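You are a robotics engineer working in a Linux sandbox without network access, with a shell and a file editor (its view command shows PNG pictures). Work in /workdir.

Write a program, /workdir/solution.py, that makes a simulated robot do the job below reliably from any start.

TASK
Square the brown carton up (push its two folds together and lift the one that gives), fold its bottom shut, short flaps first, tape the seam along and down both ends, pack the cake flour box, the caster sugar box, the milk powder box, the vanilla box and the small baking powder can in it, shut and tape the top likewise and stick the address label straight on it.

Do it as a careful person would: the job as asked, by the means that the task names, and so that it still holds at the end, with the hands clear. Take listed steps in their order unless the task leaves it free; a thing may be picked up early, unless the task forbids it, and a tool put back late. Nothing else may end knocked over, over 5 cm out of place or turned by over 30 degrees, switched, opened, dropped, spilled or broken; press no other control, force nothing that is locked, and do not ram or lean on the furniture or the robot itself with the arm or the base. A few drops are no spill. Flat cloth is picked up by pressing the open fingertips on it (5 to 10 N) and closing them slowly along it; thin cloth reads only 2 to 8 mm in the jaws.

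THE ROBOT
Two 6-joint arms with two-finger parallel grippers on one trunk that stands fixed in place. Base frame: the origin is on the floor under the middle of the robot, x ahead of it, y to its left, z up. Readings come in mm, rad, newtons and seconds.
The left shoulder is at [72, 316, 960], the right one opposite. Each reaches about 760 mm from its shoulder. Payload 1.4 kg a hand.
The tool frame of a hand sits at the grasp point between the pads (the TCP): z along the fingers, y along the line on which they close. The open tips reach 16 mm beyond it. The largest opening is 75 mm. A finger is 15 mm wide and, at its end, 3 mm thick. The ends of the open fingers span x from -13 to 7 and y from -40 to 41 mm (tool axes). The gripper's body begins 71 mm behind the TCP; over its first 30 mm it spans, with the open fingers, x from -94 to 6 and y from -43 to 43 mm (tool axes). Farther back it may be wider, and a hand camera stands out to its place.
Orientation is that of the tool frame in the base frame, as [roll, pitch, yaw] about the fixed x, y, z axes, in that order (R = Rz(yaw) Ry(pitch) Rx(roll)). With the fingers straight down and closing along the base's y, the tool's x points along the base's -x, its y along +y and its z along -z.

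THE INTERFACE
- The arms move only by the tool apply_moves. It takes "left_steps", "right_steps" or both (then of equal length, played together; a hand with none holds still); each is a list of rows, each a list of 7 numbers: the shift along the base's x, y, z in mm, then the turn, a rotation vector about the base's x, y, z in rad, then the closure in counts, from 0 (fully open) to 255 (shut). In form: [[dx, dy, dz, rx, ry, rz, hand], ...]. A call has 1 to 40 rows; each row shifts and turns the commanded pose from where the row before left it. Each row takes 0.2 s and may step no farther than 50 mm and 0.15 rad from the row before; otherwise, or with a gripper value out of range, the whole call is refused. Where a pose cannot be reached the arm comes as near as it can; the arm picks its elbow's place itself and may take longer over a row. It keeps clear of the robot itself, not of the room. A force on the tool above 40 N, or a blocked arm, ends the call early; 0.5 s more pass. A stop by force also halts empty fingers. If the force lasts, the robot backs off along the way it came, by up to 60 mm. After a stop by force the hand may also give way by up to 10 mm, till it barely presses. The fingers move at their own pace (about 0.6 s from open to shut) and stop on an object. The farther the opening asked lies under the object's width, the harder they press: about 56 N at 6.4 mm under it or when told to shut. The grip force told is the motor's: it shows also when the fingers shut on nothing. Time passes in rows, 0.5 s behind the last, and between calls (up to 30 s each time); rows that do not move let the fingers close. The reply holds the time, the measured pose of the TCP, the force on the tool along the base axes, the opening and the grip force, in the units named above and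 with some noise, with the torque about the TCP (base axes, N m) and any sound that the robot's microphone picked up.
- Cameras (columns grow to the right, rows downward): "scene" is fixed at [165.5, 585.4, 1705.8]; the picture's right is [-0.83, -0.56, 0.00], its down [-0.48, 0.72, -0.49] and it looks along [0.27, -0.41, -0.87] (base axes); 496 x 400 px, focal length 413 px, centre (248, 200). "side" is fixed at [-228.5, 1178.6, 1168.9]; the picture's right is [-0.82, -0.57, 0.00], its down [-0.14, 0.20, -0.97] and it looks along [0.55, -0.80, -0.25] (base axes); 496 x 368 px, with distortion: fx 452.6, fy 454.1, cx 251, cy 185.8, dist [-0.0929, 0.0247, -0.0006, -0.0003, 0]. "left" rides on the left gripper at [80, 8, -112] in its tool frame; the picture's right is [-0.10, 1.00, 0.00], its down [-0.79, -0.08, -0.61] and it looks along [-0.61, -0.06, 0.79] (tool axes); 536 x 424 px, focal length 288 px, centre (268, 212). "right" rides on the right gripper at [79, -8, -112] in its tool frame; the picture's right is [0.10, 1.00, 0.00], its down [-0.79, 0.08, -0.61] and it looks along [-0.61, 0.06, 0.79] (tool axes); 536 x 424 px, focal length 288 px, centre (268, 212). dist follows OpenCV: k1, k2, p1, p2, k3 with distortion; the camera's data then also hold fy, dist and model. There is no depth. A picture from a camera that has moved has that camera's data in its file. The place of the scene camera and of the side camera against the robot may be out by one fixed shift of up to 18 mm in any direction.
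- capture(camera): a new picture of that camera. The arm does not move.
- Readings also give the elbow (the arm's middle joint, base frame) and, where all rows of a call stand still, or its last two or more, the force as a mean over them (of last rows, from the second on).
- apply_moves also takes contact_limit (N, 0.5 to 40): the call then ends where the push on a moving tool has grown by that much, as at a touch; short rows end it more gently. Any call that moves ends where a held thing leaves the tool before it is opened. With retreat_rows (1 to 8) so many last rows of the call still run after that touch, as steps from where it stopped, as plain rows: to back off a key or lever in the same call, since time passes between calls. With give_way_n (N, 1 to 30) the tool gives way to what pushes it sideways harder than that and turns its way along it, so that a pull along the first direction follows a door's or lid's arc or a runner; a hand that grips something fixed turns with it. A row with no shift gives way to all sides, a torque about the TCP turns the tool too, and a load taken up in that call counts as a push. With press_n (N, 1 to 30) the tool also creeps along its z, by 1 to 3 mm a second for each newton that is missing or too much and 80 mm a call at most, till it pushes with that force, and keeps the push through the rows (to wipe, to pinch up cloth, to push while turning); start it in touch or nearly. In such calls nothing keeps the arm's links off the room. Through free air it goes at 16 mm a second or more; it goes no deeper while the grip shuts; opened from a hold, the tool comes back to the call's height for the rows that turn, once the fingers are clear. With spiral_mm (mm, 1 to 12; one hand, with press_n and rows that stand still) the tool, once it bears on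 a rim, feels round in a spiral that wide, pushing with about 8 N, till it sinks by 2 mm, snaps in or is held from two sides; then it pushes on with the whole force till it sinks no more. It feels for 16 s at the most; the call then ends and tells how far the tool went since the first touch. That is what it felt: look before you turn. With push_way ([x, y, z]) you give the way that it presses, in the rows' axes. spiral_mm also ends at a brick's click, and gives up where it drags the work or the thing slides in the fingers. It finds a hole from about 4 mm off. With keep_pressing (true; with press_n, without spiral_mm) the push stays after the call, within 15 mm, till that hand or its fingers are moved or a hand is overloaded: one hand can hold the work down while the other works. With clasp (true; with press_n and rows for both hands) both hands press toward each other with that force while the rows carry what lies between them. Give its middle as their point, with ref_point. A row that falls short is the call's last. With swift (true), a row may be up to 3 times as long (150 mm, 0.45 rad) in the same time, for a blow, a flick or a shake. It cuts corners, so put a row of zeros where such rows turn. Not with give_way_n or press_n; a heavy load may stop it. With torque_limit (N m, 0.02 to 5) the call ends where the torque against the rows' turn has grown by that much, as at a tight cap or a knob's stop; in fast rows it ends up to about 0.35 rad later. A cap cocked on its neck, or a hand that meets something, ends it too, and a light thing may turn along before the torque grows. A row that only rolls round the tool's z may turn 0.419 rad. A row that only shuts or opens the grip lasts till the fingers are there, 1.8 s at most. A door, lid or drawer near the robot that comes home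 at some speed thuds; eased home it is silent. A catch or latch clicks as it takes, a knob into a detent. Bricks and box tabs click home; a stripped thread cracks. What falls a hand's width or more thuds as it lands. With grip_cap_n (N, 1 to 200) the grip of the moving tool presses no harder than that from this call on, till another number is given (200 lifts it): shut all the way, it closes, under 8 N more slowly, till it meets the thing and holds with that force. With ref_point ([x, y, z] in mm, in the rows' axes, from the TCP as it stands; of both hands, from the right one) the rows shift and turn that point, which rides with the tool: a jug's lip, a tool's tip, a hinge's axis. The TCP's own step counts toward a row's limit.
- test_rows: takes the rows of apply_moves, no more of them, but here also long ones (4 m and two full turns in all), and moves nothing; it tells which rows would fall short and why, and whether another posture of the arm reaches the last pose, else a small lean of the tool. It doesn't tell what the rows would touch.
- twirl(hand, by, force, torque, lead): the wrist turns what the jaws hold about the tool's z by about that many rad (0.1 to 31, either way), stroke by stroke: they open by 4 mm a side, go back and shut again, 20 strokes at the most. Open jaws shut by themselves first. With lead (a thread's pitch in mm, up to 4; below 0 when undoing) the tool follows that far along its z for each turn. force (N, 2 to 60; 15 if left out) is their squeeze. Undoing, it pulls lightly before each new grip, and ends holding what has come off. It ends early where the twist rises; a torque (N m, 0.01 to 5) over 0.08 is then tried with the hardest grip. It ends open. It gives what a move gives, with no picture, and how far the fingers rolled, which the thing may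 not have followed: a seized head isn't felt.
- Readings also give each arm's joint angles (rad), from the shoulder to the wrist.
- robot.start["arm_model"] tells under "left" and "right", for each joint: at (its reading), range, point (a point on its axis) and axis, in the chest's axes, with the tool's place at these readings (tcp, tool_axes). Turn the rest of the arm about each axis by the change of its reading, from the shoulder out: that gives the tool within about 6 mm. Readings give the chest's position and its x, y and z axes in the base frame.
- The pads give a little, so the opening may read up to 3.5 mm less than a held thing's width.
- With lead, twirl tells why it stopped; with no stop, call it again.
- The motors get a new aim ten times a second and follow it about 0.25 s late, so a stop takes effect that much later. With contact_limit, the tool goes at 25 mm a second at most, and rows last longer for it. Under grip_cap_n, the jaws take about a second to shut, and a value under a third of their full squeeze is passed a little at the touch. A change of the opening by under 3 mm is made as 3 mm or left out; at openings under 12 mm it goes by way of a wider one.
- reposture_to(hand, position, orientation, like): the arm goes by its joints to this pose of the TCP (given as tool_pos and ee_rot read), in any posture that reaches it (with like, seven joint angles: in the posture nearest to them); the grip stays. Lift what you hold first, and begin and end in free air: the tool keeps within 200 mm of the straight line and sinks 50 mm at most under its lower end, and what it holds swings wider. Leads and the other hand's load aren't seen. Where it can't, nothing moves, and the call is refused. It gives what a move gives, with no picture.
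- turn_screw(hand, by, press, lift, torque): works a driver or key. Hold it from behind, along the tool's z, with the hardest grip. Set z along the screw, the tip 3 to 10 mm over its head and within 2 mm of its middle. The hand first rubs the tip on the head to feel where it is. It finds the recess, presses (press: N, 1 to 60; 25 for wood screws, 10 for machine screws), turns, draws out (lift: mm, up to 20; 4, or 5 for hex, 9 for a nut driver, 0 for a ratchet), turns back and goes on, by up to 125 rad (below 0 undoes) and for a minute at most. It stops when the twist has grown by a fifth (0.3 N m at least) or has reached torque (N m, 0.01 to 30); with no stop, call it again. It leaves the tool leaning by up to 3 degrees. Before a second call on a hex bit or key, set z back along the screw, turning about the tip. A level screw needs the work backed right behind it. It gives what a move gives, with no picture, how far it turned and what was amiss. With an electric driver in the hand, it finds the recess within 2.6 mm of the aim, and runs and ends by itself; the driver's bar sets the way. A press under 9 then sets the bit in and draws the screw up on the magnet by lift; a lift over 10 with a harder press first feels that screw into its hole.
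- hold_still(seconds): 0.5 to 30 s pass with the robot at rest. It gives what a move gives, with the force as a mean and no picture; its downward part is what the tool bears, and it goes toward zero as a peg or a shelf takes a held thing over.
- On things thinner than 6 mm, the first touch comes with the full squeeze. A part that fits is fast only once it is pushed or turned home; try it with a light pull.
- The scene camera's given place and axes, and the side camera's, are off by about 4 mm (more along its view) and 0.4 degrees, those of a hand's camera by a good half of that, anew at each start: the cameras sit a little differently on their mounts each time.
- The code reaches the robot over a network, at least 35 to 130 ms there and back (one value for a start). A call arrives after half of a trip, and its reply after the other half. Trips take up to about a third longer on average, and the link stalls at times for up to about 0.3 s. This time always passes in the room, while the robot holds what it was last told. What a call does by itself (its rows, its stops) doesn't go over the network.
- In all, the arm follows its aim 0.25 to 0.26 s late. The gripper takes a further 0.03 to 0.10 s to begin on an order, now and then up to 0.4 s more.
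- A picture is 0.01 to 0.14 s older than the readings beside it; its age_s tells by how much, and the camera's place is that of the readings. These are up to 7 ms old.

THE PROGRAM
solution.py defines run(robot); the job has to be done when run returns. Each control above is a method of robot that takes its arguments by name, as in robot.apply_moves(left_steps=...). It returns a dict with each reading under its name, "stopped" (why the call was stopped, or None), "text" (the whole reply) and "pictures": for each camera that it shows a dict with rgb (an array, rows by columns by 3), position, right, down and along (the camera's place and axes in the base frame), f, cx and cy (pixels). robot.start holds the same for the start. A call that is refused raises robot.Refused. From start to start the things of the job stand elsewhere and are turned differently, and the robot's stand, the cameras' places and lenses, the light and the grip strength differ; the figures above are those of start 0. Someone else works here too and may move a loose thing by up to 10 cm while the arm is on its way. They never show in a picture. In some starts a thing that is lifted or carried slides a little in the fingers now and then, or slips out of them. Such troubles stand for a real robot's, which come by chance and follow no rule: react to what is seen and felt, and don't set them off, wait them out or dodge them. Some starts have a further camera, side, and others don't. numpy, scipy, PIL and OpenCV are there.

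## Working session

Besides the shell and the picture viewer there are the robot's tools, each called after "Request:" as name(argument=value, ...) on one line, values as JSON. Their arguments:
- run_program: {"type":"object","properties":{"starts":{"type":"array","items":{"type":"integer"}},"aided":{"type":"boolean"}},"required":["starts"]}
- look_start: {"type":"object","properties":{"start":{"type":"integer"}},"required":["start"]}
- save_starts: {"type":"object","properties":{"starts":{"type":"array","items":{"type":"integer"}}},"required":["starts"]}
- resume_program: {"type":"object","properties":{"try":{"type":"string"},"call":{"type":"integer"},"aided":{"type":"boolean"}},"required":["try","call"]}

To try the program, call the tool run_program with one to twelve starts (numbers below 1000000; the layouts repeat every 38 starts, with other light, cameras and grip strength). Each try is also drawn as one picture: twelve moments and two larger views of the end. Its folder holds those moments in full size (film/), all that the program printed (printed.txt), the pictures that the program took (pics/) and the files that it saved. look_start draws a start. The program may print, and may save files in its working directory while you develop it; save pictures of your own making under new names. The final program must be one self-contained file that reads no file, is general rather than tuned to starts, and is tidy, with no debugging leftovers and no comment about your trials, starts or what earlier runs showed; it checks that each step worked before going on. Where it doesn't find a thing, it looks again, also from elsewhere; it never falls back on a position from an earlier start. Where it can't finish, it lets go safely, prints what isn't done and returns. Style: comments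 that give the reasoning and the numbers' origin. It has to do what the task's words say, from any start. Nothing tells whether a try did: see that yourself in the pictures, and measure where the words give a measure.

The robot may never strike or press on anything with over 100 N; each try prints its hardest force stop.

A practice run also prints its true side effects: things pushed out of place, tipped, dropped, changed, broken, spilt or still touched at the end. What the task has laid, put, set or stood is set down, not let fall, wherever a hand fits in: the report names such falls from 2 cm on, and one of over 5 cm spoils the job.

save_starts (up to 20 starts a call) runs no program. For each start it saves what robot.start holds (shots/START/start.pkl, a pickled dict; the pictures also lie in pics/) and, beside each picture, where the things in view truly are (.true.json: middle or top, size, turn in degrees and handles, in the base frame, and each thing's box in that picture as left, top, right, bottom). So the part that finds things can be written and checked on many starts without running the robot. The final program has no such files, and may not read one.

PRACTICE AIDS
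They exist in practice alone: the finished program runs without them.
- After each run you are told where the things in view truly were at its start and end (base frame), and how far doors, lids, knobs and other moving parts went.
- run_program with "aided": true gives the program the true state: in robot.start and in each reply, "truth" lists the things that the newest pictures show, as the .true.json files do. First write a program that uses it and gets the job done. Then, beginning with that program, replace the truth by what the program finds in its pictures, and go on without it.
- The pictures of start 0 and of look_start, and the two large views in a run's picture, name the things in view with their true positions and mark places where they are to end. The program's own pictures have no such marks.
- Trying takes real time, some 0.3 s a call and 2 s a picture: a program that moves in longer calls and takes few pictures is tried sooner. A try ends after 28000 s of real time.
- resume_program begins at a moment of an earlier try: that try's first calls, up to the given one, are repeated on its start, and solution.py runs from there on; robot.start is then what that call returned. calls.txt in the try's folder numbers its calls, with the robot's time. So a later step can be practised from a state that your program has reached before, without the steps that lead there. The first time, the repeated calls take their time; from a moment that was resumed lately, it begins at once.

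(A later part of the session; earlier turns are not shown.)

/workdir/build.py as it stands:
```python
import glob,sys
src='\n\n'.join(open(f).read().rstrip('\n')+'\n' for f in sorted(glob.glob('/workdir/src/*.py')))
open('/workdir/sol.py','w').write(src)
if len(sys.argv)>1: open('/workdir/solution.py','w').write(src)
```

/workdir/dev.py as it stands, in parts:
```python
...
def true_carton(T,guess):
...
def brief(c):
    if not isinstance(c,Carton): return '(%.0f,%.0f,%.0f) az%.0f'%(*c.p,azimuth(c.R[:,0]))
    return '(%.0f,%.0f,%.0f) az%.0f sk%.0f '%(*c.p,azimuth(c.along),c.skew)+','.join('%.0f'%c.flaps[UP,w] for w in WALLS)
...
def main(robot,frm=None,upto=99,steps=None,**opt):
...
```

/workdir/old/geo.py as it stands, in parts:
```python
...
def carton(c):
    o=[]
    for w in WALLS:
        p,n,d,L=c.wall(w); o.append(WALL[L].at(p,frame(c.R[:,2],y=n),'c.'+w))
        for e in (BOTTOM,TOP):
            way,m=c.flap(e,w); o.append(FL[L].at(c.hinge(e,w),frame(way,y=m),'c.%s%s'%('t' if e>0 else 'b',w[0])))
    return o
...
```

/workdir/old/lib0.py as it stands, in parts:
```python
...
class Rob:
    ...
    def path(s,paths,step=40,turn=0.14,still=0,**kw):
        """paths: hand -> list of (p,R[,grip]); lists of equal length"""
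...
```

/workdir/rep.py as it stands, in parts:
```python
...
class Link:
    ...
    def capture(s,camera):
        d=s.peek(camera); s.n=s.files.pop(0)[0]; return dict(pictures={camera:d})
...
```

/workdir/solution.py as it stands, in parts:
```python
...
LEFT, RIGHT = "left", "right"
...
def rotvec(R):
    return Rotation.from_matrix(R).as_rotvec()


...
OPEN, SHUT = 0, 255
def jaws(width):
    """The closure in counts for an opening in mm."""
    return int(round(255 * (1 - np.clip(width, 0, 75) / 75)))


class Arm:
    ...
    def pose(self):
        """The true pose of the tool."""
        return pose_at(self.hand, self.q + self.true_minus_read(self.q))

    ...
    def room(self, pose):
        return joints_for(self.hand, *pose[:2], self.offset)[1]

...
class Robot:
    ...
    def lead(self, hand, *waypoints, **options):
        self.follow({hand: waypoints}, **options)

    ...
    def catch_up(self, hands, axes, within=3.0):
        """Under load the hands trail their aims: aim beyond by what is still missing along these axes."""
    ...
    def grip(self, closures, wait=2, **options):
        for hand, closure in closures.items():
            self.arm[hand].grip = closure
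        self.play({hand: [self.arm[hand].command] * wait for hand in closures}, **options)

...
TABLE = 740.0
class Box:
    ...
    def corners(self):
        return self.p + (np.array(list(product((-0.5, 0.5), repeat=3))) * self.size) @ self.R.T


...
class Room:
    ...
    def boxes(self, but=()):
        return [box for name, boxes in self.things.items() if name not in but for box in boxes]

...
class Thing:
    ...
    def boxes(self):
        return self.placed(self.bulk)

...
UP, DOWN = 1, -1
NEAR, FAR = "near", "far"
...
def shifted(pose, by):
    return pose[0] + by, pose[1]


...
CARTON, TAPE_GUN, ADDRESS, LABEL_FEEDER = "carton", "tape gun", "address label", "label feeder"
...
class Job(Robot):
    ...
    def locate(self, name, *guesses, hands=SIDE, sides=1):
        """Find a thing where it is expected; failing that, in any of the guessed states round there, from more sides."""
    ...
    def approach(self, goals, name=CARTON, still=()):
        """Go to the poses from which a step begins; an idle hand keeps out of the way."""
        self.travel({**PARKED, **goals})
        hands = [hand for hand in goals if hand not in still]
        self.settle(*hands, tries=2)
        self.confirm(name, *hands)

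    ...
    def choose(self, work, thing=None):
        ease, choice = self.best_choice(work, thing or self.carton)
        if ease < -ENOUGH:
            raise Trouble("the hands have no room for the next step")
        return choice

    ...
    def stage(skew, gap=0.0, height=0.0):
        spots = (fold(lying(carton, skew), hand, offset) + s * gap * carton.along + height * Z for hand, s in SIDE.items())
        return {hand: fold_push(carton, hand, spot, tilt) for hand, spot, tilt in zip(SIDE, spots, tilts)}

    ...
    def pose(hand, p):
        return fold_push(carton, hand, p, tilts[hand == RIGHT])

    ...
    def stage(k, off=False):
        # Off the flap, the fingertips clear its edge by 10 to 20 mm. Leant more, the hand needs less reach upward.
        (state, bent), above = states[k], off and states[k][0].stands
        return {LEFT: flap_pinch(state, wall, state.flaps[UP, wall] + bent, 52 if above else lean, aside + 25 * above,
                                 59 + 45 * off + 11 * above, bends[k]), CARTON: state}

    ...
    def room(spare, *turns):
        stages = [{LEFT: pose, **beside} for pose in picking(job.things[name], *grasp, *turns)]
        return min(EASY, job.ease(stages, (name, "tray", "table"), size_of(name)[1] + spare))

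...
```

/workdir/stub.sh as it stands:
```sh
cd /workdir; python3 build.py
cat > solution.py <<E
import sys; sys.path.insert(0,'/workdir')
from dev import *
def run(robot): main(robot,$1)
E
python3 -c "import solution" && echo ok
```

```bash
cd /workdir && cat src/b_robot.py
```

```text
# ----------------------------------------------------------------------------------------------
# Moving the soft arms to true poses.
# ----------------------------------------------------------------------------------------------
# A joint comes to rest this far behind its command, and farther for each N m that it bears; and it
# sags by so much whichever way it came (rad, fitted to some 400 free moves).
FRICTION_LAG, LAG_BY_LOAD = np.radians([[0.39, 0.52, 0.31, 0.74, 0.65, 0.74], [0, 0.07, 0.13, 0.33, 0.6, 0.5]])
JOINT_SAG = np.radians([0, 0.13, 0.2, 0.1, 0, 0])
# Motor torque for each radian of lag (N m), from the lag under known loads.
STIFFNESS = vec(80, 80, 80, 10, 10, 10)
# Give of the gears between a motor and its link (rad for each N m), from bundle-adjusted pictures.
GEAR_GIVE = np.radians([0.04, 0.04, 0.04, 0.35, 0.8, 0.5])
OPEN, SHUT = 0, 255


def jaws(width):
    """The closure in counts for an opening in mm."""
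    return int(round(255 * (1 - np.clip(width, 0, 75) / 75)))


class Arm:
    """What is known of one arm: how its true joints differ from the read ones, and its command."""

    def __init__(self, hand, reading):
        self.hand = hand
        self.offset = np.zeros(6)    # true minus read joint angles, found from pictures
        self.give = GEAR_GIVE.copy()
        self.mount = np.zeros(6)     # error of the camera's stated place (mm) and turn (rad), tool axes
        self.bias = np.zeros(6)      # lag that friction and load don't explain, learnt at the place of work
        self.way = np.zeros(6)       # the direction in which each joint moved last
        self.load = (0.0, np.zeros(3))    # weight (N) in the hand and its centre in tool axes
        self.held = None             # its shape, as balls in tool axes
        self.push = np.zeros(3)      # force (N) that it is to exert
        self.touch = vec(-3, 0, 16)  # the point, in tool axes, with which it does so
        self.grip = jaws(reading[hand + "_grip_width"])
        self.read(reading)
        self.command = self.read_pose
        self.astray = False          # whether the robot has changed the command to one that it does not tell
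        self.aim = self.pose()

    def read(self, reading):
        h = self.hand
        self.read_pose = (vec(*reading[h + "_tool_pos"]), Rotation.from_euler("xyz", reading[h + "_ee_rot"]).as_matrix())
        self.q = joints_for(h, *self.read_pose)[0]
        self.force = vec(*reading.get(h + "_mean force", reading[h + "_contact_force"]))
        self.width = reading[h + "_grip_width"]

    def load_torque(self, q):
        return torques(self.hand, q, -self.load[0] * Z, self.load[1]) - torques(self.hand, q, self.push, self.touch)

    def true_minus_read(self, q):
        return self.offset + self.give * (own_weight(self.hand, q) + self.load_torque(q))

    def pose(self):
        """The true pose of the tool."""
        return pose_at(self.hand, self.q + self.true_minus_read(self.q))

    def point(self, in_tool):
        p, R = self.pose()
        return p + R @ in_tool

    def reading_for(self, pose):
        """The joint readings at which the tool truly has this pose."""
        q = joints_for(self.hand, *pose)[0]
        return q - self.true_minus_read(q)

    def room(self, pose):
        return joints_for(self.hand, *pose[:2], self.offset)[1]

    def balls(self, q=None):
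        return arm_balls(self.hand, joints_for(self.hand, *self.aim)[0] if q is None else q, self.width, self.held)

    def command_for(self, q):
        """The pose to command for these joint readings."""
        load = self.load_torque(q)
        friction = FRICTION_LAG + LAG_BY_LOAD * np.abs(own_weight(self.hand, q) + load)
        q = q + self.bias + self.way * friction - JOINT_SAG - load / STIFFNESS
        return pose_at(self.hand, np.clip(q, *(JOINT_RANGE + [0.01, -0.01]).T))


def row(a, b):
    """The row that leads from one command (point, axes, closure) to the next."""
    return [*map(float, b[0] - a[0]), *map(float, rotvec(b[1] @ a[1].T)), int(round(b[2]))]


def between(a, b, t):
    return a[0] + (b[0] - a[0]) * t, turned(rotvec(b[1] @ a[1].T) * t) @ a[1]


def distance(a, b):
    return max(np.linalg.norm(a[0] - b[0]), 250 * np.linalg.norm(rotvec(a[1] @ b[1].T)))


def spaced(way, count=None):
    """Evenly spaced postures along a way through joint space, some 30 mm apart unless a count is given."""
    gone = np.r_[0, np.cumsum(np.linalg.norm(np.diff(way, axis=0) * JOINT_LEVER, axis=1) + 1e-6)]
    at = np.linspace(0, gone[-1], 1 + (count or int(gone[-1] / 30) + 1))[1:]
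    return np.column_stack([np.interp(at, gone, joint) for joint in np.transpose(way)])


class Robot:
    """Both arms, moved along true poses."""

    def __init__(self, link):
        self.link = link
        self.arm = {hand: Arm(hand, link.start) for hand in SIDE}
        self.reading = link.start
        self.room = Room()
        self.heard = ""

    def call(self, control, **arguments):
        try:
            self.reading = control(**arguments)
        except self.link.Refused as refusal:
            for arm in self.arm.values():
                arm.aim = arm.pose()
            raise Trouble(f"the robot refused a move ({refusal})") from None
        for arm in self.arm.values():
            arm.read(self.reading)
        self.heard += "".join(re.findall("heard:.*", self.reading["text"]))

    def send(self, commands, **options):
        """Play up to 40 commands, each a row, for one hand or both."""
        rows = {hand + "_steps": list(map(row, [self.arm[hand].command, *steps], steps)) for hand, steps in commands.items()}
        self.call(self.link.apply_moves, **rows, **options)
        stopped, short = self.reading["stopped"], re.search(r"out of reach.*?row (\d+)", self.reading["text"])
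        for hand, steps in commands.items():
            arm = self.arm[hand]
            if short:
                # The command then ends somewhere within the row that fell short.
                last = int(short[1])
                arm.command, arm.aim, arm.astray = between(*[arm.command, *steps][last - 1:last + 1], 0.5), arm.pose(), True
            else:
                arm.command = steps[-1][:2]
            arm.grip = steps[-1][2]
        for arm in self.arm.values() if stopped else ():
            # The robot has then set both commands to the poses that it measured.
            arm.command, arm.aim, arm.push, arm.astray = arm.read_pose, arm.pose(), 0 * Z, True
        require(not stopped and not short, stopped or "a move fell short")

    def restate(self, arm):
        """Rows only add to the command; to know it again, give it outright, for the place where the hand is."""
        p, R = arm.command_for(arm.reading_for(arm.aim))
        self.call(self.link.reposture_to, hand=arm.hand, position=p.tolist(),
                  orientation=Rotation.from_matrix(R).as_euler("xyz").tolist(),
                  like=list(self.reading[arm.hand + "_joint angles"]))
        arm.command, arm.astray = (p, R), False

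    def follow(self, paths, speed=150.0, wait=0, **options):
        """Lead the hands through their lists of waypoints (of equal length) in straight lines.

        A waypoint is a pose, to which the force that the hand is to exert and then its closure may
        be added. speed is in mm/s, a radian of turn counting as 250 mm. wait rows stand still at the end.
        """
        points = {hand: [] for hand in paths}
        last = {hand: (*self.arm[hand].aim, self.arm[hand].push, self.arm[hand].grip) for hand in paths}
        for step in zip(*paths.values()):
            far = max(distance(point, last[hand]) for hand, point in zip(paths, step))
            count = max(1, int(np.ceil(far / min(0.2 * speed, 32.0) - 0.1)))
            for hand, point in zip(paths, step):
                a, b = last[hand], (*point, *last[hand][len(point):])
                points[hand] += [(*between(a, b, t), a[2] + (b[2] - a[2]) * t, a[3] + (b[3] - a[3]) * t)
                                 for t in np.arange(1, count + 1) / count]
                last[hand] = b
        for hand in paths:
            for point in points[hand]:
                if self.arm[hand].room(point[:2]) < -0.03:
                    raise Trouble(f"the {hand} arm cannot reach {np.round(point[0])}")
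        commands = {}
        for hand in paths:
            arm = self.arm[hand]
            turning_point = arm.reading_for(arm.aim)
            commands[hand] = []
            for p, R, push, grip in points[hand] + points[hand][-1:] * wait:
                arm.aim, arm.push = (p, R), push
                q = arm.reading_for(arm.aim)
                # The allowance for friction swings over as a joint turns back, within 0.4 degrees.
                arm.way = np.clip(arm.way + (q - turning_point) / 0.0035, -1, 1)
                turning_point = q
                commands[hand].append((*arm.command_for(q), grip))
        self.play(commands, **options)

    def play(self, commands, **options):
        """Send commanded poses (and closures), splitting steps over the limits of 50 mm and 0.15 rad."""
        steps = {hand: [self.arm[hand].command] for hand in commands}
        for ends in zip(*commands.values()):
            starts = [steps[hand][-1] for hand in commands]
            parts = int(max(max(np.linalg.norm(b[0] - a[0]) / 49, np.linalg.norm(rotvec(b[1] @ a[1].T)) / 0.148)
                            for a, b in zip(starts, ends))) + 1
            for hand, a, b in zip(commands, starts, ends):
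                steps[hand] += [(*between(a, b, (k + 1) / parts), (*b, self.arm[hand].grip)[2]) for k in range(parts)]
        for first in range(1, max(map(len, steps.values())), 40):
            self.send({hand: steps[hand][first:first + 40] for hand in steps}, **options)

    def lead(self, hand, *waypoints, **options):
        self.follow({hand: waypoints}, **options)

    def lead_both(self, *stages, **options):
        """Each stage holds a waypoint for either hand."""
        self.follow({hand: [stage[hand] for stage in stages] for hand in SIDE}, **options)

    def shift(self, hand, by, **options):
        self.lead(hand, shifted(self.arm[hand].aim, by), **options)

    def swing(self, goals, **options):
        """Turn all joints evenly to the goals, which keeps them within their ranges."""
        ways = {hand: np.linspace(*(joints_for(hand, *end)[0] for end in (self.arm[hand].aim, goal)), 7)[1:]
                for hand, goal in goals.items()}
        self.follow({hand: [pose_at(hand, q) for q in way] for hand, way in ways.items()}, **options)

    def travel(self, goals, speed=220.0, **options):
        """Take hands to their goals by free ways: together if they stay apart, else one after the other."""
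        goals = {hand: goal for hand, goal in goals.items() if distance(goal, self.arm[hand].aim) > 0.5}
        for hand in goals:
            self.arm[hand].bias = np.zeros(6)
        if len(goals) == 2:
            ways = {hand: self.room.route(self.arm[hand], goal, None) for hand, goal in goals.items()}
            count = max(len(spaced(way)) for way in ways.values())
            ways = {hand: spaced(way, count) for hand, way in ways.items()}
            apart = [apartness(self.arm[LEFT].balls(a), self.arm[RIGHT].balls(b)) for a, b in zip(ways[LEFT], ways[RIGHT])]
            if min(apart) >= min(35, apart[0] - 2, apart[-1] - 2):
                return self.follow({hand: [pose_at(hand, q) for q in way] for hand, way in ways.items()}, speed, **options)
        # The hand whose goal lies farther from the other hand goes first.
        for hand in sorted(goals, key=lambda h: -apartness(self.arm[h].balls(joints_for(h, *goals[h][:2])[0]),
                                                           self.arm[OTHER[h]].balls())):
            way = spaced(self.room.route(self.arm[hand], goals[hand], self.arm[OTHER[hand]].balls()))
            self.follow({hand: [pose_at(hand, q) for q in way]}, speed, **options)

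    def settle(self, *hands, within=1.5, tries=3):
        """In free air: nudge the joints that friction has left off their aim."""
        for _ in range(tries):
            commands = {}
            for hand in hands:
                arm = self.arm[hand]
                p, R = arm.pose()
                if max(np.linalg.norm(p - arm.aim[0]), 120 * np.linalg.norm(rotvec(R @ arm.aim[1].T))) < within:
                    continue
                q = arm.reading_for(arm.aim)
                error = q - arm.q
                off = np.abs(error) > np.radians([0.1, 0.12, 0.12, 0.25, 0.25, 0.4])
                onward = off & (error * arm.way > 0)
                arm.bias = np.clip(arm.bias + np.where(onward, 0.9 * error, 0.4 * error * off), -0.04, 0.04)
                arm.way = np.where(off & ~onward, 0.8 * np.sign(error), arm.way)
                commands[hand] = [arm.command_for(q)] * 2
            if not commands:
                return
            self.play(commands)

    def catch_up(self, hands, axes, within=3.0):
        """Under load the hands trail their aims: aim beyond by what is still missing along these axes."""
        arms = [self.arm[hand] for hand in hands]
        goals = [arm.aim[0] + arm.aim[1] @ arm.touch for arm in arms]
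        for _ in range(2):
            missing = np.array([(goal - arm.point(arm.touch)) * axes for goal, arm in zip(goals, arms)])
            if np.linalg.norm(missing, axis=1).max() > within:
                self.follow({arm.hand: [shifted(arm.aim, by)] for arm, by in zip(arms, np.clip(0.8 * missing, -12, 12))},
                            speed=30, wait=2)

    def relax(self):
        """Both hands at once stop pushing and stay where they are; one alone would let the other lunge."""
        self.lead_both({hand: (*arm.pose(), 0 * Z) for hand, arm in self.arm.items()}, speed=40, wait=1)

    def grip(self, closures, wait=2, **options):
        for hand, closure in closures.items():
            self.arm[hand].grip = closure
        self.play({hand: [self.arm[hand].command] * wait for hand in closures}, **options)

    def pause(self, seconds):
        self.link.hold_still(seconds=seconds)

    def look(self, hand):
        """A picture from a hand's camera, placed by the arm's true pose."""
        arm = self.arm[hand]
        view = View(self.link.capture(camera=hand)["pictures"][hand])
        p, R = arm.read_pose
        view.hand, view.q, view.torque = hand, arm.q, own_weight(hand, arm.q) + arm.load_torque(arm.q)
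        view.on_tool = R.T @ (view.p - p), R.T @ view.R
        place(view, arm)
        other = self.arm[OTHER[hand]]
        view.free = clear_of_fingers(view.rgb.shape[:2], arm.width) & clear_of(view, other.balls() + [0, 0, 0, 14])
        if arm.held is not None:
            view.free &= clear_of(view, carried(arm.held, *arm.pose()))
        return view


def place(view, arm, play=0.0):
    """Set a hand picture's pose from its joint readings; play is an extra turn of each joint."""
    p, R = pose_at(view.hand, view.q + arm.offset + arm.give * view.torque + play)
    view.p = p + R @ (view.on_tool[0] + arm.mount[:3])
    view.R = R @ turned(arm.mount[3:]) @ view.on_tool[1]
    # How far the camera may yet be shifted and turned: by the joints' play, and by 1 mm and 0.1 degrees more.
    by_play = camera_slopes(view)[0] * PLAY_SPREAD
    view.doubt = by_play @ by_play.T + np.diag(np.repeat([1, np.radians(0.1)], 3) ** 2)


def clear_of_fingers(shape, width):
    """Where a hand's picture is not hidden by its own gripper (outlines read off such pictures)."""
    hidden = np.zeros(shape, np.uint8)
    inward = 2.0 * (75 - width) / 2
    for side in (-1, 1):
        outline = [(76 - inward, 156), (58 - inward, 172), (58 - 1.3 * inward, 300), (250 - 2.2 * inward, 300)]
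        cv2.fillConvexPoly(hidden, np.int32([(268 + side * u, v) for u, v in outline]), 1)
    return hidden == 0


def clear_of(view, balls):
    hidden = np.zeros(view.free.shape, np.uint8)
    for pixel, depth, radius in zip(view.project(balls[:, :3]), (balls[:, :3] - view.p) @ view.R[:, 2], balls[:, 3]):
        if depth > radius + 20:
            cv2.circle(hidden, np.int32(pixel).tolist(), int(1.15 * view.f * radius / depth), 1, -1)
    return hidden == 0
```

```bash
cd /workdir && for d in $(ls -d runs/09[0-9]_* runs/10[0-4]_* 2>/dev/null); do if [ -f $d/moves.txt ]; then n=$(grep -c ' handle:' $d/moves.txt); if [ $n -gt 0 ]; then echo "$d $(grep ' handle:1[3-5] ' $d/moves.txt | head -2 | sed 's/  */ /g; s/handle://; s/F\[[^]]*\]//; s/w[0-9.]*//' | tr '\n' '|')"; fi; fi; done | cut -c1-200; cat rep.py | head -60
```

```text
runs/094_start231 104 14 l[511 66 995] e[ 3 0 -5] r[0 0 0]  |105 15 l[507 60 976] e[ 2 -4 2] r[-1 0 0]  |
runs/094_start234 90 14 l[ 479 51 1000] e[ 5 2 -1] r[ 1 -1 0]  |91 15 l[475 44 979] e[ 5 -4 5] r[-1 -1 0]  |
runs/094_start236 101 14 l[495 99 994] e[ 1 4 -7] r[1 0 0]  |102 15 l[491 92 983] e[ 1 -1 9] r[-1 -1 0]  |
runs/094_start239 101 14 l[492 63 994] e[ 6 3 -6] r[ 1 -1 0]  |102 15 l[488 56 972] e[ 5 -1 -2] r[ 0 -1 0]  |
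runs/094_start247 101 14 l[ 509 96 1004] e[4 1 3] r[ 0 -1 0]  |102 15 l[504 90 982] e[ 2 -3 8] r[-1 -1 0]  |
runs/094_start249 91 14 l[527 79 994] e[-2 4 -6] r[1 1 0]  |92 15 l[526 73 979] e[ 0 -1 5] r[-1 0 0]  |
runs/094_start251 92 14 l[ 519 76 1000] e[4 2 0] r[ 0 -1 0]  |93 15 l[518 69 981] e[ 7 -3 7] r[-1 -1 0]  |
runs/094_start257 102 14 l[509 87 999] e[ 0 1 -2] r[0 0 0]  |103 15 l[505 84 981] e[1 0 7] r[-1 0 1]  |
runs/094_start259 105 14 l[ 469 25 1000] e[ 3 2 -1] r[ 0 -1 0]  |106 15 l[471 17 985] e[ 9 -5 11] r[-2 -3 0]  |
runs/094_start261 104 14 l[ 481 86 1002] e[9 0 1] r[ 0 -2 -1]  |105 15 l[481 81 982] e[12 -3 8] r[-1 -3 0]  |
runs/101_start266 100 14 l[532 73 999] e[-2 4 -2] r[1 0 0]  |101 15 l[530 67 981] e[-1 -1 7] r[-1 0 0]  |
runs/101_start270 101 14 l[495 78 993] e[ 2 3 -8] r[1 0 0]  |102 15 l[492 75 977] e[3 2 3] r[0 0 0]  |
runs/101_start272 102 14 l[ 477 49 1001] e[ 3 -1 0] r[ 0 -1 0]  |103 15 l[471 43 983] e[ 1 -6 9] r[-1 -1 0]  |
runs/101_start274 101 14 l[497 99 993] e[ 3 4 -8] r[2 0 0]  |102 15 l[492 93 978] e[3 0 4] r[ 0 -1 0]  |
runs/101_start277 105 14 l[ 520 77 1002] e[6 1 1] r[ 0 -2 0]  |106 15 l[515 73 987] e[ 5 -1 13] r[-1 -2 0]  |
runs/101_start278 117 14 l[513 33 995] e[ 3 4 -6] r[ 1 -1 0]  |118 15 l[509 26 974] e[ 3 -1 0] r[ 0 -1 0]  |
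runs/101_start279 105 14 l[526 51 998] e[ 4 2 -3] r[ 1 -1 0]  |106 15 l[518 49 984] e[ 0 1 10] r[ 0 -1 0]  |
runs/101_start280 153 14 l[ 485 110 1000] e[ 7 -5 -1] r[-1 -1 -1]  |154 15 l[473 106 989] e[-2 -7 15] r[-2 -1 -1]  |
runs/101_start281 92 14 l[ 459 58 1002] e[ 9 -2 1] r[ 0 -2 0]  |93 15 l[463 52 985] e[16 -5 11] r[-2 -4 0]  |
runs/101_start282 89 14 l[ 479 105 1002] e[ 7 -1 1] r[-1 -2 0]  |90 15 l[473 102 983] e[ 4 -2 9] r[-2 -1 0]  |
runs/101_start283 129 14 l[ 519 75 1005] e[ 5 -1 4] r[ 0 -1 0]  |130 15 l[521 70 990] e[11 -3 16] r[-2 -4 0]  |
# replay of a self-contained run from its saved pictures: the arms go where aimed, pictures come as recorded
import sys,os,glob,json,pickle,importlib.util,time
import numpy as np
np.set_printoptions(precision=1,suppress=True,linewidth=170)
import dev, sol
from dev import brief, bare, where, MER
from sol import *
dev.MOVES=open("/dev/null","w")
class End(Exception): pass
TRIAL=[]
stays0=sol.stays
def _stays(*a):
    # try the computed verdict in a child; if the recorded pictures then don't follow, take the other one
    v=stays0(*a)
    if TRIAL: os.write(TRIAL[0],b'k'); TRIAL.clear()
    r,w=os.pipe(); sys.stdout.flush()
    if os.fork()==0: os.close(r); TRIAL[:]=w,3; return v
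    os.close(w)
    if os.read(r,1): os._exit(0)
    print('   (flipped verdict at %d to %s)'%(J.link.n,not v)); return not v
sol.stays=_stays
class Link:
    def __init__(s,run):
        s.dir=glob.glob(f'/workdir/runs/{run}*')[0]; n=s.dir.split('start')[-1]
        s.start=pickle.load(open(f'/workdir/shots/{n}/start.pkl','rb')); s.truth={}; s.last={}; s.n=0; s.clock=0
        s.files=sorted((int(os.path.basename(f).split('_')[0]),f) for f in glob.glob(s.dir+'/pics/*.png')); s.files=[f for f in s.files if f[0]]
        s.mount={}
        for h in SIDE:
            a=Arm(h,s.start); v=View(s.start['pictures'][h]); p,R=a.read_pose; s.mount[h]=R.T@(v.p-p),R.T@v.R
    def hold_still(s,seconds): pass
    def peek(s,hand):
        if not s.files: raise End('no more pictures')
        n,f=s.files[0]
        if hand not in os.path.basename(f) and TRIAL: os._exit(3)
        if hand not in os.path.basename(f): raise End('diverged at %s, wanted %s'%(f,hand))
        d=json.load(open(f[:-3]+'json')); d['rgb']=cv2.imread(f)[...,::-1]; return d
    def capture(s,camera):
        d=s.peek(camera); s.n=s.files.pop(0)[0]; return dict(pictures={camera:d})
class Rep(Job):
    def send(s,rows,**k):
        for h in rows:
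            a=s.arm[h]; a.grip=rows[h][-1][2]; a.command=rows[h][-1][:2]; a.q=a.reading_for(a.aim); a.read_pose=pose_at(h,a.q); a.width=75*(1-a.grip/255)
            if a.held is not None and len(a.held)>4 and a.grip==SHUT: a.width=40 if h==LEFT else 22*(TAPE_GUN not in s.things)
        s.heard='rip'
    def settle(s,*a,**k): pass
    def restate(s,a): a.astray=False
    def look(s,h):
        v=View(s.link.peek(h)); a=s.arm[h]; m=s.link.mount[h]; R=v.R@m[1].T; a.read_pose=v.p-R@m[0],R; a.q=joints_for(h,*a.read_pose)[0]
        e=np.linalg.norm(a.pose()[0]-a.aim[0])
        if e>25 and s.things: print('   (pose off %.0f at %d)'%(e,s.link.files[0][0]))
        if TRIAL:
            if e>90: os._exit(3)
            TRIAL[1]-=1
            if TRIAL[1]<0: os.write(TRIAL[0],b'k'); TRIAL.clear()
        return Job.look(s,h)
PHYS=('fingers missed','not on the folds','slipped','did not give','did not go down','ran off','caught the feeder')
FORCE={}
def _require(good,t):
    f=sys._getframe(1).f_code.co_name
    if any(w in str(t) for w in PHYS):
```

Request:
save_starts(starts=[288,289,290,291,292,293,294,295,296,297])

```text
shots/288: start.pkl, pics/000_scene.true.json, pics/000_right.true.json, pics/000_left.true.json, pics/000_side.true.json
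shots/289: start.pkl, pics/000_scene.true.json, pics/000_right.true.json, pics/000_left.true.json, pics/000_side.true.json
shots/290: start.pkl, pics/000_scene.true.json, pics/000_right.true.json, pics/000_left.true.json, pics/000_side.true.json
shots/291: start.pkl, pics/000_scene.true.json, pics/000_right.true.json, pics/000_left.true.json, pics/000_side.true.json
shots/292: start.pkl, pics/000_scene.true.json, pics/000_right.true.json, pics/000_left.true.json, pics/000_side.true.json
shots/293: start.pkl, pics/000_scene.true.json, pics/000_right.true.json, pics/000_left.true.json, pics/000_side.true.json
shots/294: start.pkl, pics/000_scene.true.json, pics/000_right.true.json, pics/000_left.true.json, pics/000_side.true.json
shots/295: start.pkl, pics/000_scene.true.json, pics/000_right.true.json, pics/000_left.true.json, pics/000_side.true.json
shots/296: start.pkl, pics/000_scene.true.json, pics/000_right.true.json, pics/000_left.true.json, pics/000_side.true.json
shots/297: start.pkl, pics/000_scene.true.json, pics/000_right.true.json, pics/000_left.true.json, pics/000_side.true.json
```

```bash
cd /workdir && bash stub.sh "override=False,upto=4"
```

```text
ok
```

Request:
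run_program(starts=[289], aided=true)

```text
start 289: the program ran to its end; ended at 213 s after 103 calls; force stops 0; side effects: none; picture: runs/111_start289/film.png
truly, at the start (base frame, mm): brown carton middle [450.0, 188.0, 742.0], turned -90.0 degrees; cake flour box middle [605.0, 475.0, 764.0], turned -90.0 degrees; brown carton inside top [406.0, 188.0, 818.0], turned -90.0 degrees; caster sugar box middle [520.0, 475.0, 761.0], turned -90.0 degrees; milk powder box middle [443.0, 520.0, 759.0], turned -90.0 degrees; vanilla box middle [375.0, 515.0, 758.0], turned -90.0 degrees; small baking powder can middle [410.0, 417.0, 764.0], turned -90.0 degrees; address label middle [437.0, -339.0, 823.0], turned -87.0 degrees; brown carton back bottom flap middle [362.0, 38.0, 751.0], turned to 0.0 degrees (shut 90.0, open 0.0); brown carton back wall middle [451.0, 38.0, 751.0], turned to 178.0 degrees (shut 90.0, open 0.0); brown carton front bottom flap middle [361.0, 187.0, 742.0], turned to 0.0 degrees (shut 90.0, open 0.0); brown carton left bottom flap middle [365.0, 223.0, 748.0], turned to 0.0 degrees (shut 90.0, open 0.0); brown carton back top flap middle [540.0, 38.0, 751.0], turned to 0.0 degrees (shut 90.0, open 0.0); brown carton left wall middle [450.0, 223.0, 748.0], turned to 2.0 degrees (shut 90.0, open 0.0); red tape gun middle [519.0, -188.0, 777.0], turned 3.0 degrees; brown carton front top flap middle [539.0, 188.0, 742.0], turned to 0.0 degrees (shut 90.0, open 0.0)
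truly, at the end (base frame, mm): brown carton middle [343.0, 97.0, 866.0], turned -61.0 degrees; cake flour box middle [605.0, 475.0, 764.0], turned -90.0 degrees; brown carton inside top [410.0, 134.0, 911.0], turned -61.0 degrees; caster sugar box middle [520.0, 475.0, 761.0], turned -90.0 degrees; milk powder box middle [443.0, 520.0, 759.0], turned -90.0 degrees; vanilla box middle [375.0, 515.0, 758.0], turned -90.0 degrees; small baking powder can middle [410.0, 417.0, 764.0], turned -90.0 degrees; address label middle [437.0, -339.0, 823.0], turned -87.0 degrees; brown carton front bottom flap middle [343.0, 97.0, 955.0], turned to 0.2 degrees (shut 90.0, open 0.0); brown carton left bottom flap middle [364.0, 211.0, 951.0], turned to 1.1 degrees (shut 90.0, open 0.0); brown carton right bottom flap middle [472.0, 16.0, 951.0], turned to 0.0 degrees (shut 90.0, open 0.0); brown carton left wall middle [364.0, 212.0, 866.0], turned to 73.1 degrees (shut 90.0, open 0.0); brown carton back bottom flap middle [496.0, 133.0, 955.0], turned to -6.2 degrees (shut 90.0, open 0.0); brown carton right wall middle [472.0, 16.0, 866.0], turned to 73.1 degrees (shut 90.0, open 0.0); brown carton back wall middle [492.0, 131.0, 866.0], turned to 106.9 degrees (shut 90.0, open 0.0); brown carton front top flap middle [344.0, 97.0, 778.0], turned to 1.5 degrees (shut 90.0, open 0.0)
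truly, parts that move: brown carton back bottom flap turns from 90 (shut) to 0 (open) degrees: 0 at the start, -16.8 to 1.3 on the way, -6.2 at the end; brown carton back wall turns from 90 (shut) to 0 (open) degrees: 178 at the start, 45 to 178 on the way, 106.9 at the end; brown carton front bottom flap turns from 90 (shut) to 0 (open) degrees: 0 at the start, 0 to 0.2 on the way, 0.2 at the end; brown carton left bottom flap turns from 90 (shut) to 0 (open) degrees: 0 at the start, 0 to 7.1 on the way, 1.1 at the end; brown carton back top flap turns from 90 (shut) to 0 (open) degrees: 0 at the start, 0 to 0.1 on the way, 0.1 at the end; brown carton left wall turns from 90 (shut) to 0 (open) degrees: 2 at the start, 2 to 135 on the way, 73.1 at the end; brown carton front top flap turns from 90 (shut) to 0 (open) degrees: 0 at the start, 0 to 1.5 on the way, 1.5 at the end; brown carton left top flap turns from 90 (shut) to 0 (open) degrees: 0 at the start, 0 to 0 on the way, 0 at the end
```

```bash
cd /workdir && cat runs/111_start289/log.txt; grep handle runs/111_start289/moves.txt; grep -h 'handle:' runs/094*/log.txt runs/101*/log.txt | grep '^#' | cut -c1-110
```

```text
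frame [-10.7   4.2  -1.4] can(-2,0) gun(-0,-0) flour(1,-0) sugar(0,0) powder(0,0) vanilla(0,0) label(1,-1) carton(-0,0)
edge 274.47259546657006 views 20 carton (443,106,746) az89 sk2 0,0,0,0
-- finding the things cpu 37s == ck1 call 34 t79
#49 release_gun:4 gun (576,-239,780) az-63 m0.94/1v 0s d(-0,-1,3) yaw-0.5 tilt0
-- readying the tape gun cpu 1s == ck2 call 50 t106
#85 find_lying:2 carton (453,191,819) az90 sk92 0,0,0,0 m0.59/2v 1s d(1,-0,-0) r(0,-0,0.5) sk0 -1,0,?,0
-- squaring the carton up cpu 3s == ck3 call 86 t173
#102 handle:19 carton (413,109,869) az118 sk73 -1,-0,1,-8 m0.57/2v 2s d(4,2,2) r(0,0,0.3) sk-0 -2,-0,0,-2
-- standing it up cpu 11s == ck4 call 103 t214
87 handle:5  l[296 141 892] e[-3  2 -3] r[0 1 1] F[ 2 -1  0] w44.1 r[ 332 -464  973] e[ 2 -1  0] r[0 0 0] F[ 4 -2  2] w0.0
91 handle:6  l[346 140 898] e[2 0 3] r[ 0 -1  0] F[-3  1  1] w44.1
92 handle:9  l[387 137 981] e[ 6 -2  9] r[ 0 -3  0] F[-3  0 -2] w2.7
93 handle:14  l[ 520   77 1000] e[ 6  1 -1] r[ 0 -2  0] F[-7  2 -4] w2.7
94 handle:15  l[517  71 981] e[ 7 -3  7] r[-1 -2  0] F[ 6 -1  4] w2.7
98 handle:18  l[ 503   97 1031] e[5 2 1] r[ 0 -1  0] F[5 0 2] w39.8
99 handle:19  l[ 260  121 1104] e[ 0 -1  3] r[-1 -1 -1] F[ 1  1 -3] w39.8 r[ 326  -55 1085] e[0 0 2] r[0 0 0] F[-3 -4 -6] w0.0
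#111 handle:19 carton (431,45,867) az120 sk86 -1,2,1,-0 m0.64/2v 2s d(5,1,1) r(0,0,0.4) sk0 -2,2,1,0
#99 handle:19 carton (406,14,865) az111 sk80 -1,1,2,-6 m0.61/2v 2s d(0,2,-1) r(1,0,0.8) sk-0 -2,1,2,-1
#114 handle:19 carton (415,-1,865) az113 sk92 -2,2,2,-6 m0.64/2v 2s d(1,1,-1) r(1,1,1.2) sk-0 -3,2,1,-1
#110 handle:19 carton (431,46,865) az116 sk85 -2,0,-0,-1 m0.63/2v 2s d(1,2,-1) r(0,1,0.6) sk-0 -2,0,-1,-1
#125 handle:19 carton (439,36,865) az117 sk91 -3,2,-1,-1 m0.63/2v 2s d(1,0,-1) r(0,1,1.0) sk-0 -3,2,-1,-1
#108 handle:19 carton (416,43,866) az115 sk86 -1,-1,1,-1 m0.63/2v 2s d(5,0,-0) r(-0,0,-0.1) sk0 -1,-1,1,-0
#110 handle:19 carton (438,58,865) az114 sk75 -1,-1,0,-6 m0.61/2v 2s d(0,1,-1) r(0,0,0.0) sk-0 -1,-1,0,-1
#125 handle:19 carton (450,37,864) az115 sk91 -2,-1,-1,-7 m0.61/2v 2s d(1,1,-3) r(1,1,0.8) sk-0 -2,-1,-1,-2
#100 handle:19 carton (468,25,866) az115 sk88 -1,1,1,0 m0.54/2v 2s d(6,1,-0) r(-0,0,0.3) sk0 -1,1,1,0
#101 handle:19 carton (420,100,868) az118 sk78 -1,2,1,-6 m0.57/2v 2s d(6,1,2) r(1,1,0.6) sk-0 -2,2,0,0
#116 handle:19 carton (419,63,867) az120 sk80 -1,1,2,-7 m0.59/2v 2s d(6,1,0) r(1,0,0.4) sk0 -2,1,1,-1
#128 handle:19 carton (430,50,867) az120 sk92 -1,1,4,-7 m0.60/2v 2s d(5,-1,1) r(1,1,0.2) sk0 -3,1,2,-1
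#166 handle:19 carton (448,43,866) az122 sk89 44,39,3,-12 m0.58/2v 2s d(4,3,-0) r(1,0,0.5) sk-1 -0,0,3,-4
#111 handle:19 carton (430,69,867) az122 sk79 -1,1,1,-7 m0.66/2v 2s d(2,1,1) r(0,1,0.9) sk-1 -2,1,0,-1
#125 handle:19 carton (431,45,866) az121 sk81 0,1,1,-7 m0.67/2v 2s d(2,1,-1) r(0,1,0.7) sk-1 -1,1,1,-1
#139 handle:19 carton (445,36,866) az122 sk90 0,0,1,-6 m0.69/2v 2s d(2,1,-0) r(0,0,0.5) sk-1 -1,0,1,-1
#177 handle:19 carton (435,42,864) az121 sk87 48,40,1,-12 m0.64/2v 2s d(2,1,-2) r(-0,1,0.6) sk-0 -0,-0,1,-6
#114 handle:19 carton (406,-4,866) az106 sk80 0,-1,1,-4 m0.60/2v 2s d(5,2,-1) r(-0,0,-0.2) sk-0 0,-1,1,-1
#129 handle:19 carton (414,-21,865) az107 sk91 -1,-1,0,-5 m0.59/2v 2s d(5,2,-2) r(0,0,0.5) sk-0 -1,-1,-0,-2
#113 handle:19 carton (391,106,867) az117 sk73 -0,1,0,-5 m0.62/2v 7s d(0,3,1) r(1,0,0.3) sk-0 -1,1,0,-1
#128 handle:19 carton (401,83,866) az119 sk91 -1,1,0,-7 m0.62/2v 2s d(1,4,-0) r(1,1,1.0) sk-0 -2,1,0,-3
#109 handle:19 carton (464,27,866) az111 sk87 -2,0,0,-2 m0.63/2v 3s d(3,1,-1) r(0,1,0.8) sk-1 -2,0,0,-2
#108 handle:19 carton (436,23,865) az115 sk91 0,-2,-0,2 m0.61/2v 3s d(4,1,-1) r(-1,1,-0.7) sk0 -0,-2,-1,1
#111 handle:19 carton (405,15,866) az109 sk76 0,-0,-0,-6 m0.64/2v 3s d(1,2,-1) r(0,1,0.5) sk-0 -1,-0,-0,-1
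#126 handle:19 carton (417,-3,865) az111 sk91 -1,0,-1,-6 m0.66/2v 3s d(-0,2,-2) r(1,1,0.6) sk-0 -2,0,-0,-2
#110 handle:19 carton (433,45,864) az116 sk87 -2,0,-1,0 m0.64/2v 3s d(1,2,-2) r(0,1,0.6) sk-0 -2,0,-1,-0
#114 handle:19 carton (414,111,868) az119 sk72 -0,2,0,-3 m0.58/2v 3s d(5,1,2) r(1,1,0.2) sk0 -2,2,0,1
#129 handle:19 carton (429,49,867) az121 sk76 -1,1,-1,-4 m0.60/2v 3s d(5,3,0) r(0,1,0.9) sk-0 -2,1,-1,-0
#143 handle:19 carton (439,30,869) az121 sk90 -0,5,0,-3 m0.60/2v 3s d(1,1,2) r(0,1,0.5) sk-1 -1,5,1,1
#124 handle:19 carton (448,-12,866) az109 sk86 -0,0,-1,0 m0.63/2v 3s d(7,-0,0) r(-0,1,-0.5) sk1 -0,0,-1,1
#114 handle:19 carton (452,22,867) az111 sk76 -0,0,0,-7 m0.65/2v 3s d(3,1,1) r(0,0,0.6) sk-0 -1,0,0,-2
#131 handle:19 carton (463,4,866) az111 sk91 0,0,-1,-6 m0.67/2v 3s d(3,1,-0) r(-0,1,0.6) sk-0 -1,0,-0,-2
#162 handle:19 carton (374,140,868) az120 sk78 -1,0,1,-4 m0.61/2v 3s d(4,1,1) r(0,0,0.3) sk-0 -1,-0,0,-0
#177 handle:19 carton (388,124,867) az120 sk92 -1,1,-1,-5 m0.62/2v 3s d(4,1,0) r(0,1,0.1) sk-0 -1,0,-1,-1
#101 handle:19 carton (379,92,867) az108 sk74 1,-0,-1,-2 m0.61/2v 10s d(3,1,1) r(-0,1,0.1) sk0 0,0,-1,1
#116 handle:19 carton (390,70,865) az108 sk91 1,-1,-0,-4 m0.60/2v 3s d(3,2,-1) r(-0,0,0.1) sk-0 -0,-0,1,-1
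#98 handle:19 carton (389,96,867) az120 sk79 -0,2,0,-4 m0.58/2v 3s d(2,-0,1) r(1,1,0.0) sk0 -1,2,0,1
#113 handle:19 carton (396,83,866) az120 sk91 -1,-0,-1,-6 m0.64/2v 3s d(-0,2,-0) r(0,1,-0.0) sk-0 -2,-0,-0,-2
#138 handle:19 carton (422,118,867) az117 sk74 0,1,1,-2 m0.60/2v 3s d(4,3,0) r(1,1,0.4) sk-0 -1,1,0,1
#153 handle:19 carton (441,45,864) az114 sk78 1,-1,1,-4 m0.62/2v 3s d(5,3,-2) r(-0,0,-0.4) sk0 -1,-1,0,-1
#167 handle:19 carton (452,25,865) az116 sk93 -1,0,1,-5 m0.63/2v 3s d(5,0,-1) r(-0,1,0.4) sk1 -2,0,-0,-2
```

```bash
cd /workdir && cat > t_carry.py <<'E'
import sys; sys.path.insert(0,'/workdir')
from dev import *
import dev
def tell(job,tag,guess):
    job.link.truth={}
    for c in ('scene','right','left'): job.link.capture(camera=c)
    t=true_carton(job.link.truth,guess)
    if t is None: print(tag,'none'); return
    low=min(b.corners()[:,2].min() for b in t.boxes())-740
    p,R=job.arm[LEFT].pose()
    print(tag,'pitch %.0f roll %.1f gap %.0f sk %.0f flap %s res %.1f'%(np.degrees(np.arctan2(t.R[2,2],-t.R[:,2]@t.away)),np.degrees(np.arcsin(t.R[2,0])),low,t.skew,t.flaps[UP,FAR] if (UP,FAR) in t.seen else '?',t.res),'e',p-job.arm[LEFT].aim[0],np.degrees(rotvec(R@job.arm[LEFT].aim[1].T)))
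def handle(job, work, state):
    ch=job.choose(work,state); print(ch,brief(state),'TABLE',TABLE)
    stages, arm, lies = work.stages(state, *ch), job.arm[LEFT], not job.carton.stands
    before, first, *way, landing, last, after = (stage[LEFT] for stage in stages)
    print([round(100*arm.room(s[LEFT])) for s in stages])
    arm.grip, arm.touch = jaws(44), 0 * Z
    job.approach({LEFT: before})
    job.lead(LEFT, first, speed=70, wait=1)
    arm.grip = SHUT
    job.lead(LEFT, *(shifted(first, height * Z) for height in (0, 4, 10, 16)), way.pop(0), way.pop(0), speed=80, wait=1)
    tell(job,3,stages[3][CARTON])
    for k in range(4,len(stages)-1):
        job.lead(LEFT,stages[k][LEFT],speed=100,wait=1); tell(job,k,stages[k][CARTON])
    job.catch_up([LEFT], Z)
    job.grip({LEFT: jaws(40)}, wait=3)
    job.lead(LEFT, after, wait=1)
    job.locate(CARTON)
sol.handle=handle
def run(robot): main(robot,frm=('111',3),upto=4)
E
cp t_carry.py solution.py
```

```text
(no output)
```

Request:
resume_program(try="111_start289", call=86, aided=true)

```text
start 289: the program ran to its end; ended at 442 s after 128 calls; force stops 0; side effects: none; picture: runs/112_start289/film.png
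truly, at the start (base frame, mm): brown carton middle [450.0, 188.0, 742.0], turned -90.0 degrees; cake flour box middle [605.0, 475.0, 764.0], turned -90.0 degrees; brown carton inside top [406.0, 188.0, 818.0], turned -90.0 degrees; caster sugar box middle [520.0, 475.0, 761.0], turned -90.0 degrees; milk powder box middle [443.0, 520.0, 759.0], turned -90.0 degrees; vanilla box middle [375.0, 515.0, 758.0], turned -90.0 degrees; small baking powder can middle [410.0, 417.0, 764.0], turned -90.0 degrees; address label middle [437.0, -339.0, 823.0], turned -87.0 degrees; brown carton back bottom flap middle [362.0, 38.0, 751.0], turned to 0.0 degrees (shut 90.0, open 0.0); brown carton back wall middle [451.0, 38.0, 751.0], turned to 178.0 degrees (shut 90.0, open 0.0); brown carton front bottom flap middle [361.0, 187.0, 742.0], turned to 0.0 degrees (shut 90.0, open 0.0); brown carton left bottom flap middle [365.0, 223.0, 748.0], turned to 0.0 degrees (shut 90.0, open 0.0); brown carton back top flap middle [540.0, 38.0, 751.0], turned to 0.0 degrees (shut 90.0, open 0.0); brown carton left wall middle [450.0, 223.0, 748.0], turned to 2.0 degrees (shut 90.0, open 0.0); red tape gun middle [519.0, -188.0, 777.0], turned 3.0 degrees; brown carton front top flap middle [539.0, 188.0, 742.0], turned to 0.0 degrees (shut 90.0, open 0.0)
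truly, at the end (base frame, mm): brown carton middle [339.0, 114.0, 866.0], turned -62.0 degrees; cake flour box middle [605.0, 475.0, 764.0], turned -90.0 degrees; brown carton inside top [407.0, 150.0, 911.0], turned -62.0 degrees; caster sugar box middle [520.0, 475.0, 761.0], turned -90.0 degrees; milk powder box middle [443.0, 520.0, 759.0], turned -90.0 degrees; vanilla box middle [375.0, 515.0, 758.0], turned -90.0 degrees; small baking powder can middle [410.0, 417.0, 764.0], turned -90.0 degrees; address label middle [437.0, -339.0, 823.0], turned -87.0 degrees; brown carton front bottom flap middle [339.0, 114.0, 955.0], turned to 0.1 degrees (shut 90.0, open 0.0); brown carton right bottom flap middle [467.0, 24.0, 951.0], turned to 0.0 degrees (shut 90.0, open 0.0); brown carton left bottom flap middle [364.0, 221.0, 951.0], turned to 1.1 degrees (shut 90.0, open 0.0); brown carton right wall middle [467.0, 24.0, 866.0], turned to 68.1 degrees (shut 90.0, open 0.0); brown carton back bottom flap middle [495.0, 133.0, 955.0], turned to -5.8 degrees (shut 90.0, open 0.0); brown carton left wall middle [364.0, 222.0, 866.0], turned to 68.1 degrees (shut 90.0, open 0.0); brown carton back wall middle [492.0, 131.0, 866.0], turned to 111.9 degrees (shut 90.0, open 0.0); brown carton right top flap middle [467.0, 24.0, 782.0], turned to -0.0 degrees (shut 90.0, open 0.0)
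truly, parts that move: brown carton back bottom flap turns from 90 (shut) to 0 (open) degrees: 0 at the start, -17.6 to 1.5 on the way, -5.8 at the end; brown carton back wall turns from 90 (shut) to 0 (open) degrees: 178 at the start, 45 to 178 on the way, 111.9 at the end; brown carton front bottom flap turns from 90 (shut) to 0 (open) degrees: 0 at the start, 0 to 0.1 on the way, 0.1 at the end; brown carton left bottom flap turns from 90 (shut) to 0 (open) degrees: 0 at the start, 0 to 7.1 on the way, 1.1 at the end; brown carton back top flap turns from 90 (shut) to 0 (open) degrees: 0 at the start, -0.2 to 0.1 on the way, 0.1 at the end; brown carton left wall turns from 90 (shut) to 0 (open) degrees: 2 at the start, 2 to 135 on the way, 68.1 at the end; brown carton front top flap turns from 90 (shut) to 0 (open) degrees: 0 at the start, 0 to 1.5 on the way, 1.5 at the end; brown carton left top flap turns from 90 (shut) to 0 (open) degrees: 0 at the start, 0 to 0 on the way, 0 at the end
```

```bash
cd /workdir && cat runs/112_start289/log.txt
```

```text
(('far', 34, -55, 40),) (418,80,866) az120 sk90 0,0,0,0 TABLE 740.0
[9, 19, 35, 51, 71, 77, 55, 13, 26, 38, 86]
3 pitch 19 roll 1.2 gap -4 sk 91 flap -17.6 res 0.6 e [ 6.4 -2.1  7.7] [-0.6 -2.7 -0.4]
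4 pitch 32 roll 2.7 gap -1 sk 91 flap -11.2 res 0.5 e [ 2.4 -0.5 -2.7] [ 0.2 -0.3 -0.2]
5 pitch 48 roll 3.4 gap -1 sk 91 flap -11.5 res 0.6 e [ 1.6  0.4 -5.3] [ 0.1  0.3 -0.2]
6 pitch 64 roll 3.9 gap -0 sk 91 flap -11.5 res 0.5 e [ 5.  -1.  -4.6] [ 0.4 -0.7 -0.8]
7 pitch 82 roll 3.0 gap 1 sk 71 flap -10.7 res 0.4 e [ 7.7  1.1 -1.3] [-0.  -1.6 -0.5]
8 pitch 89 roll 2.5 gap 1 sk 68 flap -3.8 res 0.7 e [6.1 0.5 5.9] [-0.6 -1.7 -0.2]
9 pitch 89 roll 1.8 gap 0 sk 66 flap 0.3 res 0.3 e [ 4.8 -2.   8.7] [-1.  -2.  -0.5]
#135 handle:16 carton (453,191,819) az90 sk92 0,0,0,0 m0.25/6v 12s d(45,74,-48) r(21,-88,-20.7) sk24 -1,0,-0,6 BAD
While trying to stand the carton up: the carton is not to be seen.
#148 attempt:10 carton (453,191,819) az90 sk92 0,0,0,0 m0.26/6v 22s d(45,74,-48) r(21,-88,-20.7) sk24 -1,0,-0,6 BAD
While trying to stand the carton up: the carton is not to be seen.
#161 attempt:10 carton (453,191,819) az90 sk92 0,0,0,0 m0.25/6v 22s d(45,74,-48) r(21,-88,-20.7) sk24 -1,0,-0,6 BAD
While trying to stand the carton up: the carton is not to be seen.
#174 attempt:10 carton (453,191,819) az90 sk92 0,0,0,0 m0.25/6v 22s d(45,74,-48) r(21,-88,-20.7) sk24 -1,0,-0,6 BAD
While trying to stand the carton up: the carton is not to be seen.
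#187 attempt:10 carton (453,191,819) az90 sk92 0,0,0,0 m0.25/6v 23s d(45,74,-48) r(21,-88,-20.7) sk24 -1,0,-0,6 BAD
While trying to stand the carton up: the carton is not to be seen.
#200 attempt:10 carton (453,191,819) az90 sk92 0,0,0,0 m0.25/6v 22s d(45,74,-48) r(21,-88,-20.7) sk24 -1,0,-0,6 BAD
While trying to stand the carton up: the carton is not to be seen.
#213 attempt:10 carton (453,191,819) az90 sk92 0,0,0,0 m0.25/6v 23s d(45,74,-48) r(21,-88,-20.7) sk24 -1,0,-0,6 BAD
While trying to stand the carton up: the carton is not to be seen.
FAILED standing it up Trouble('could not stand the carton up') ['stand_carton:3081', 'attempt:1619']
```

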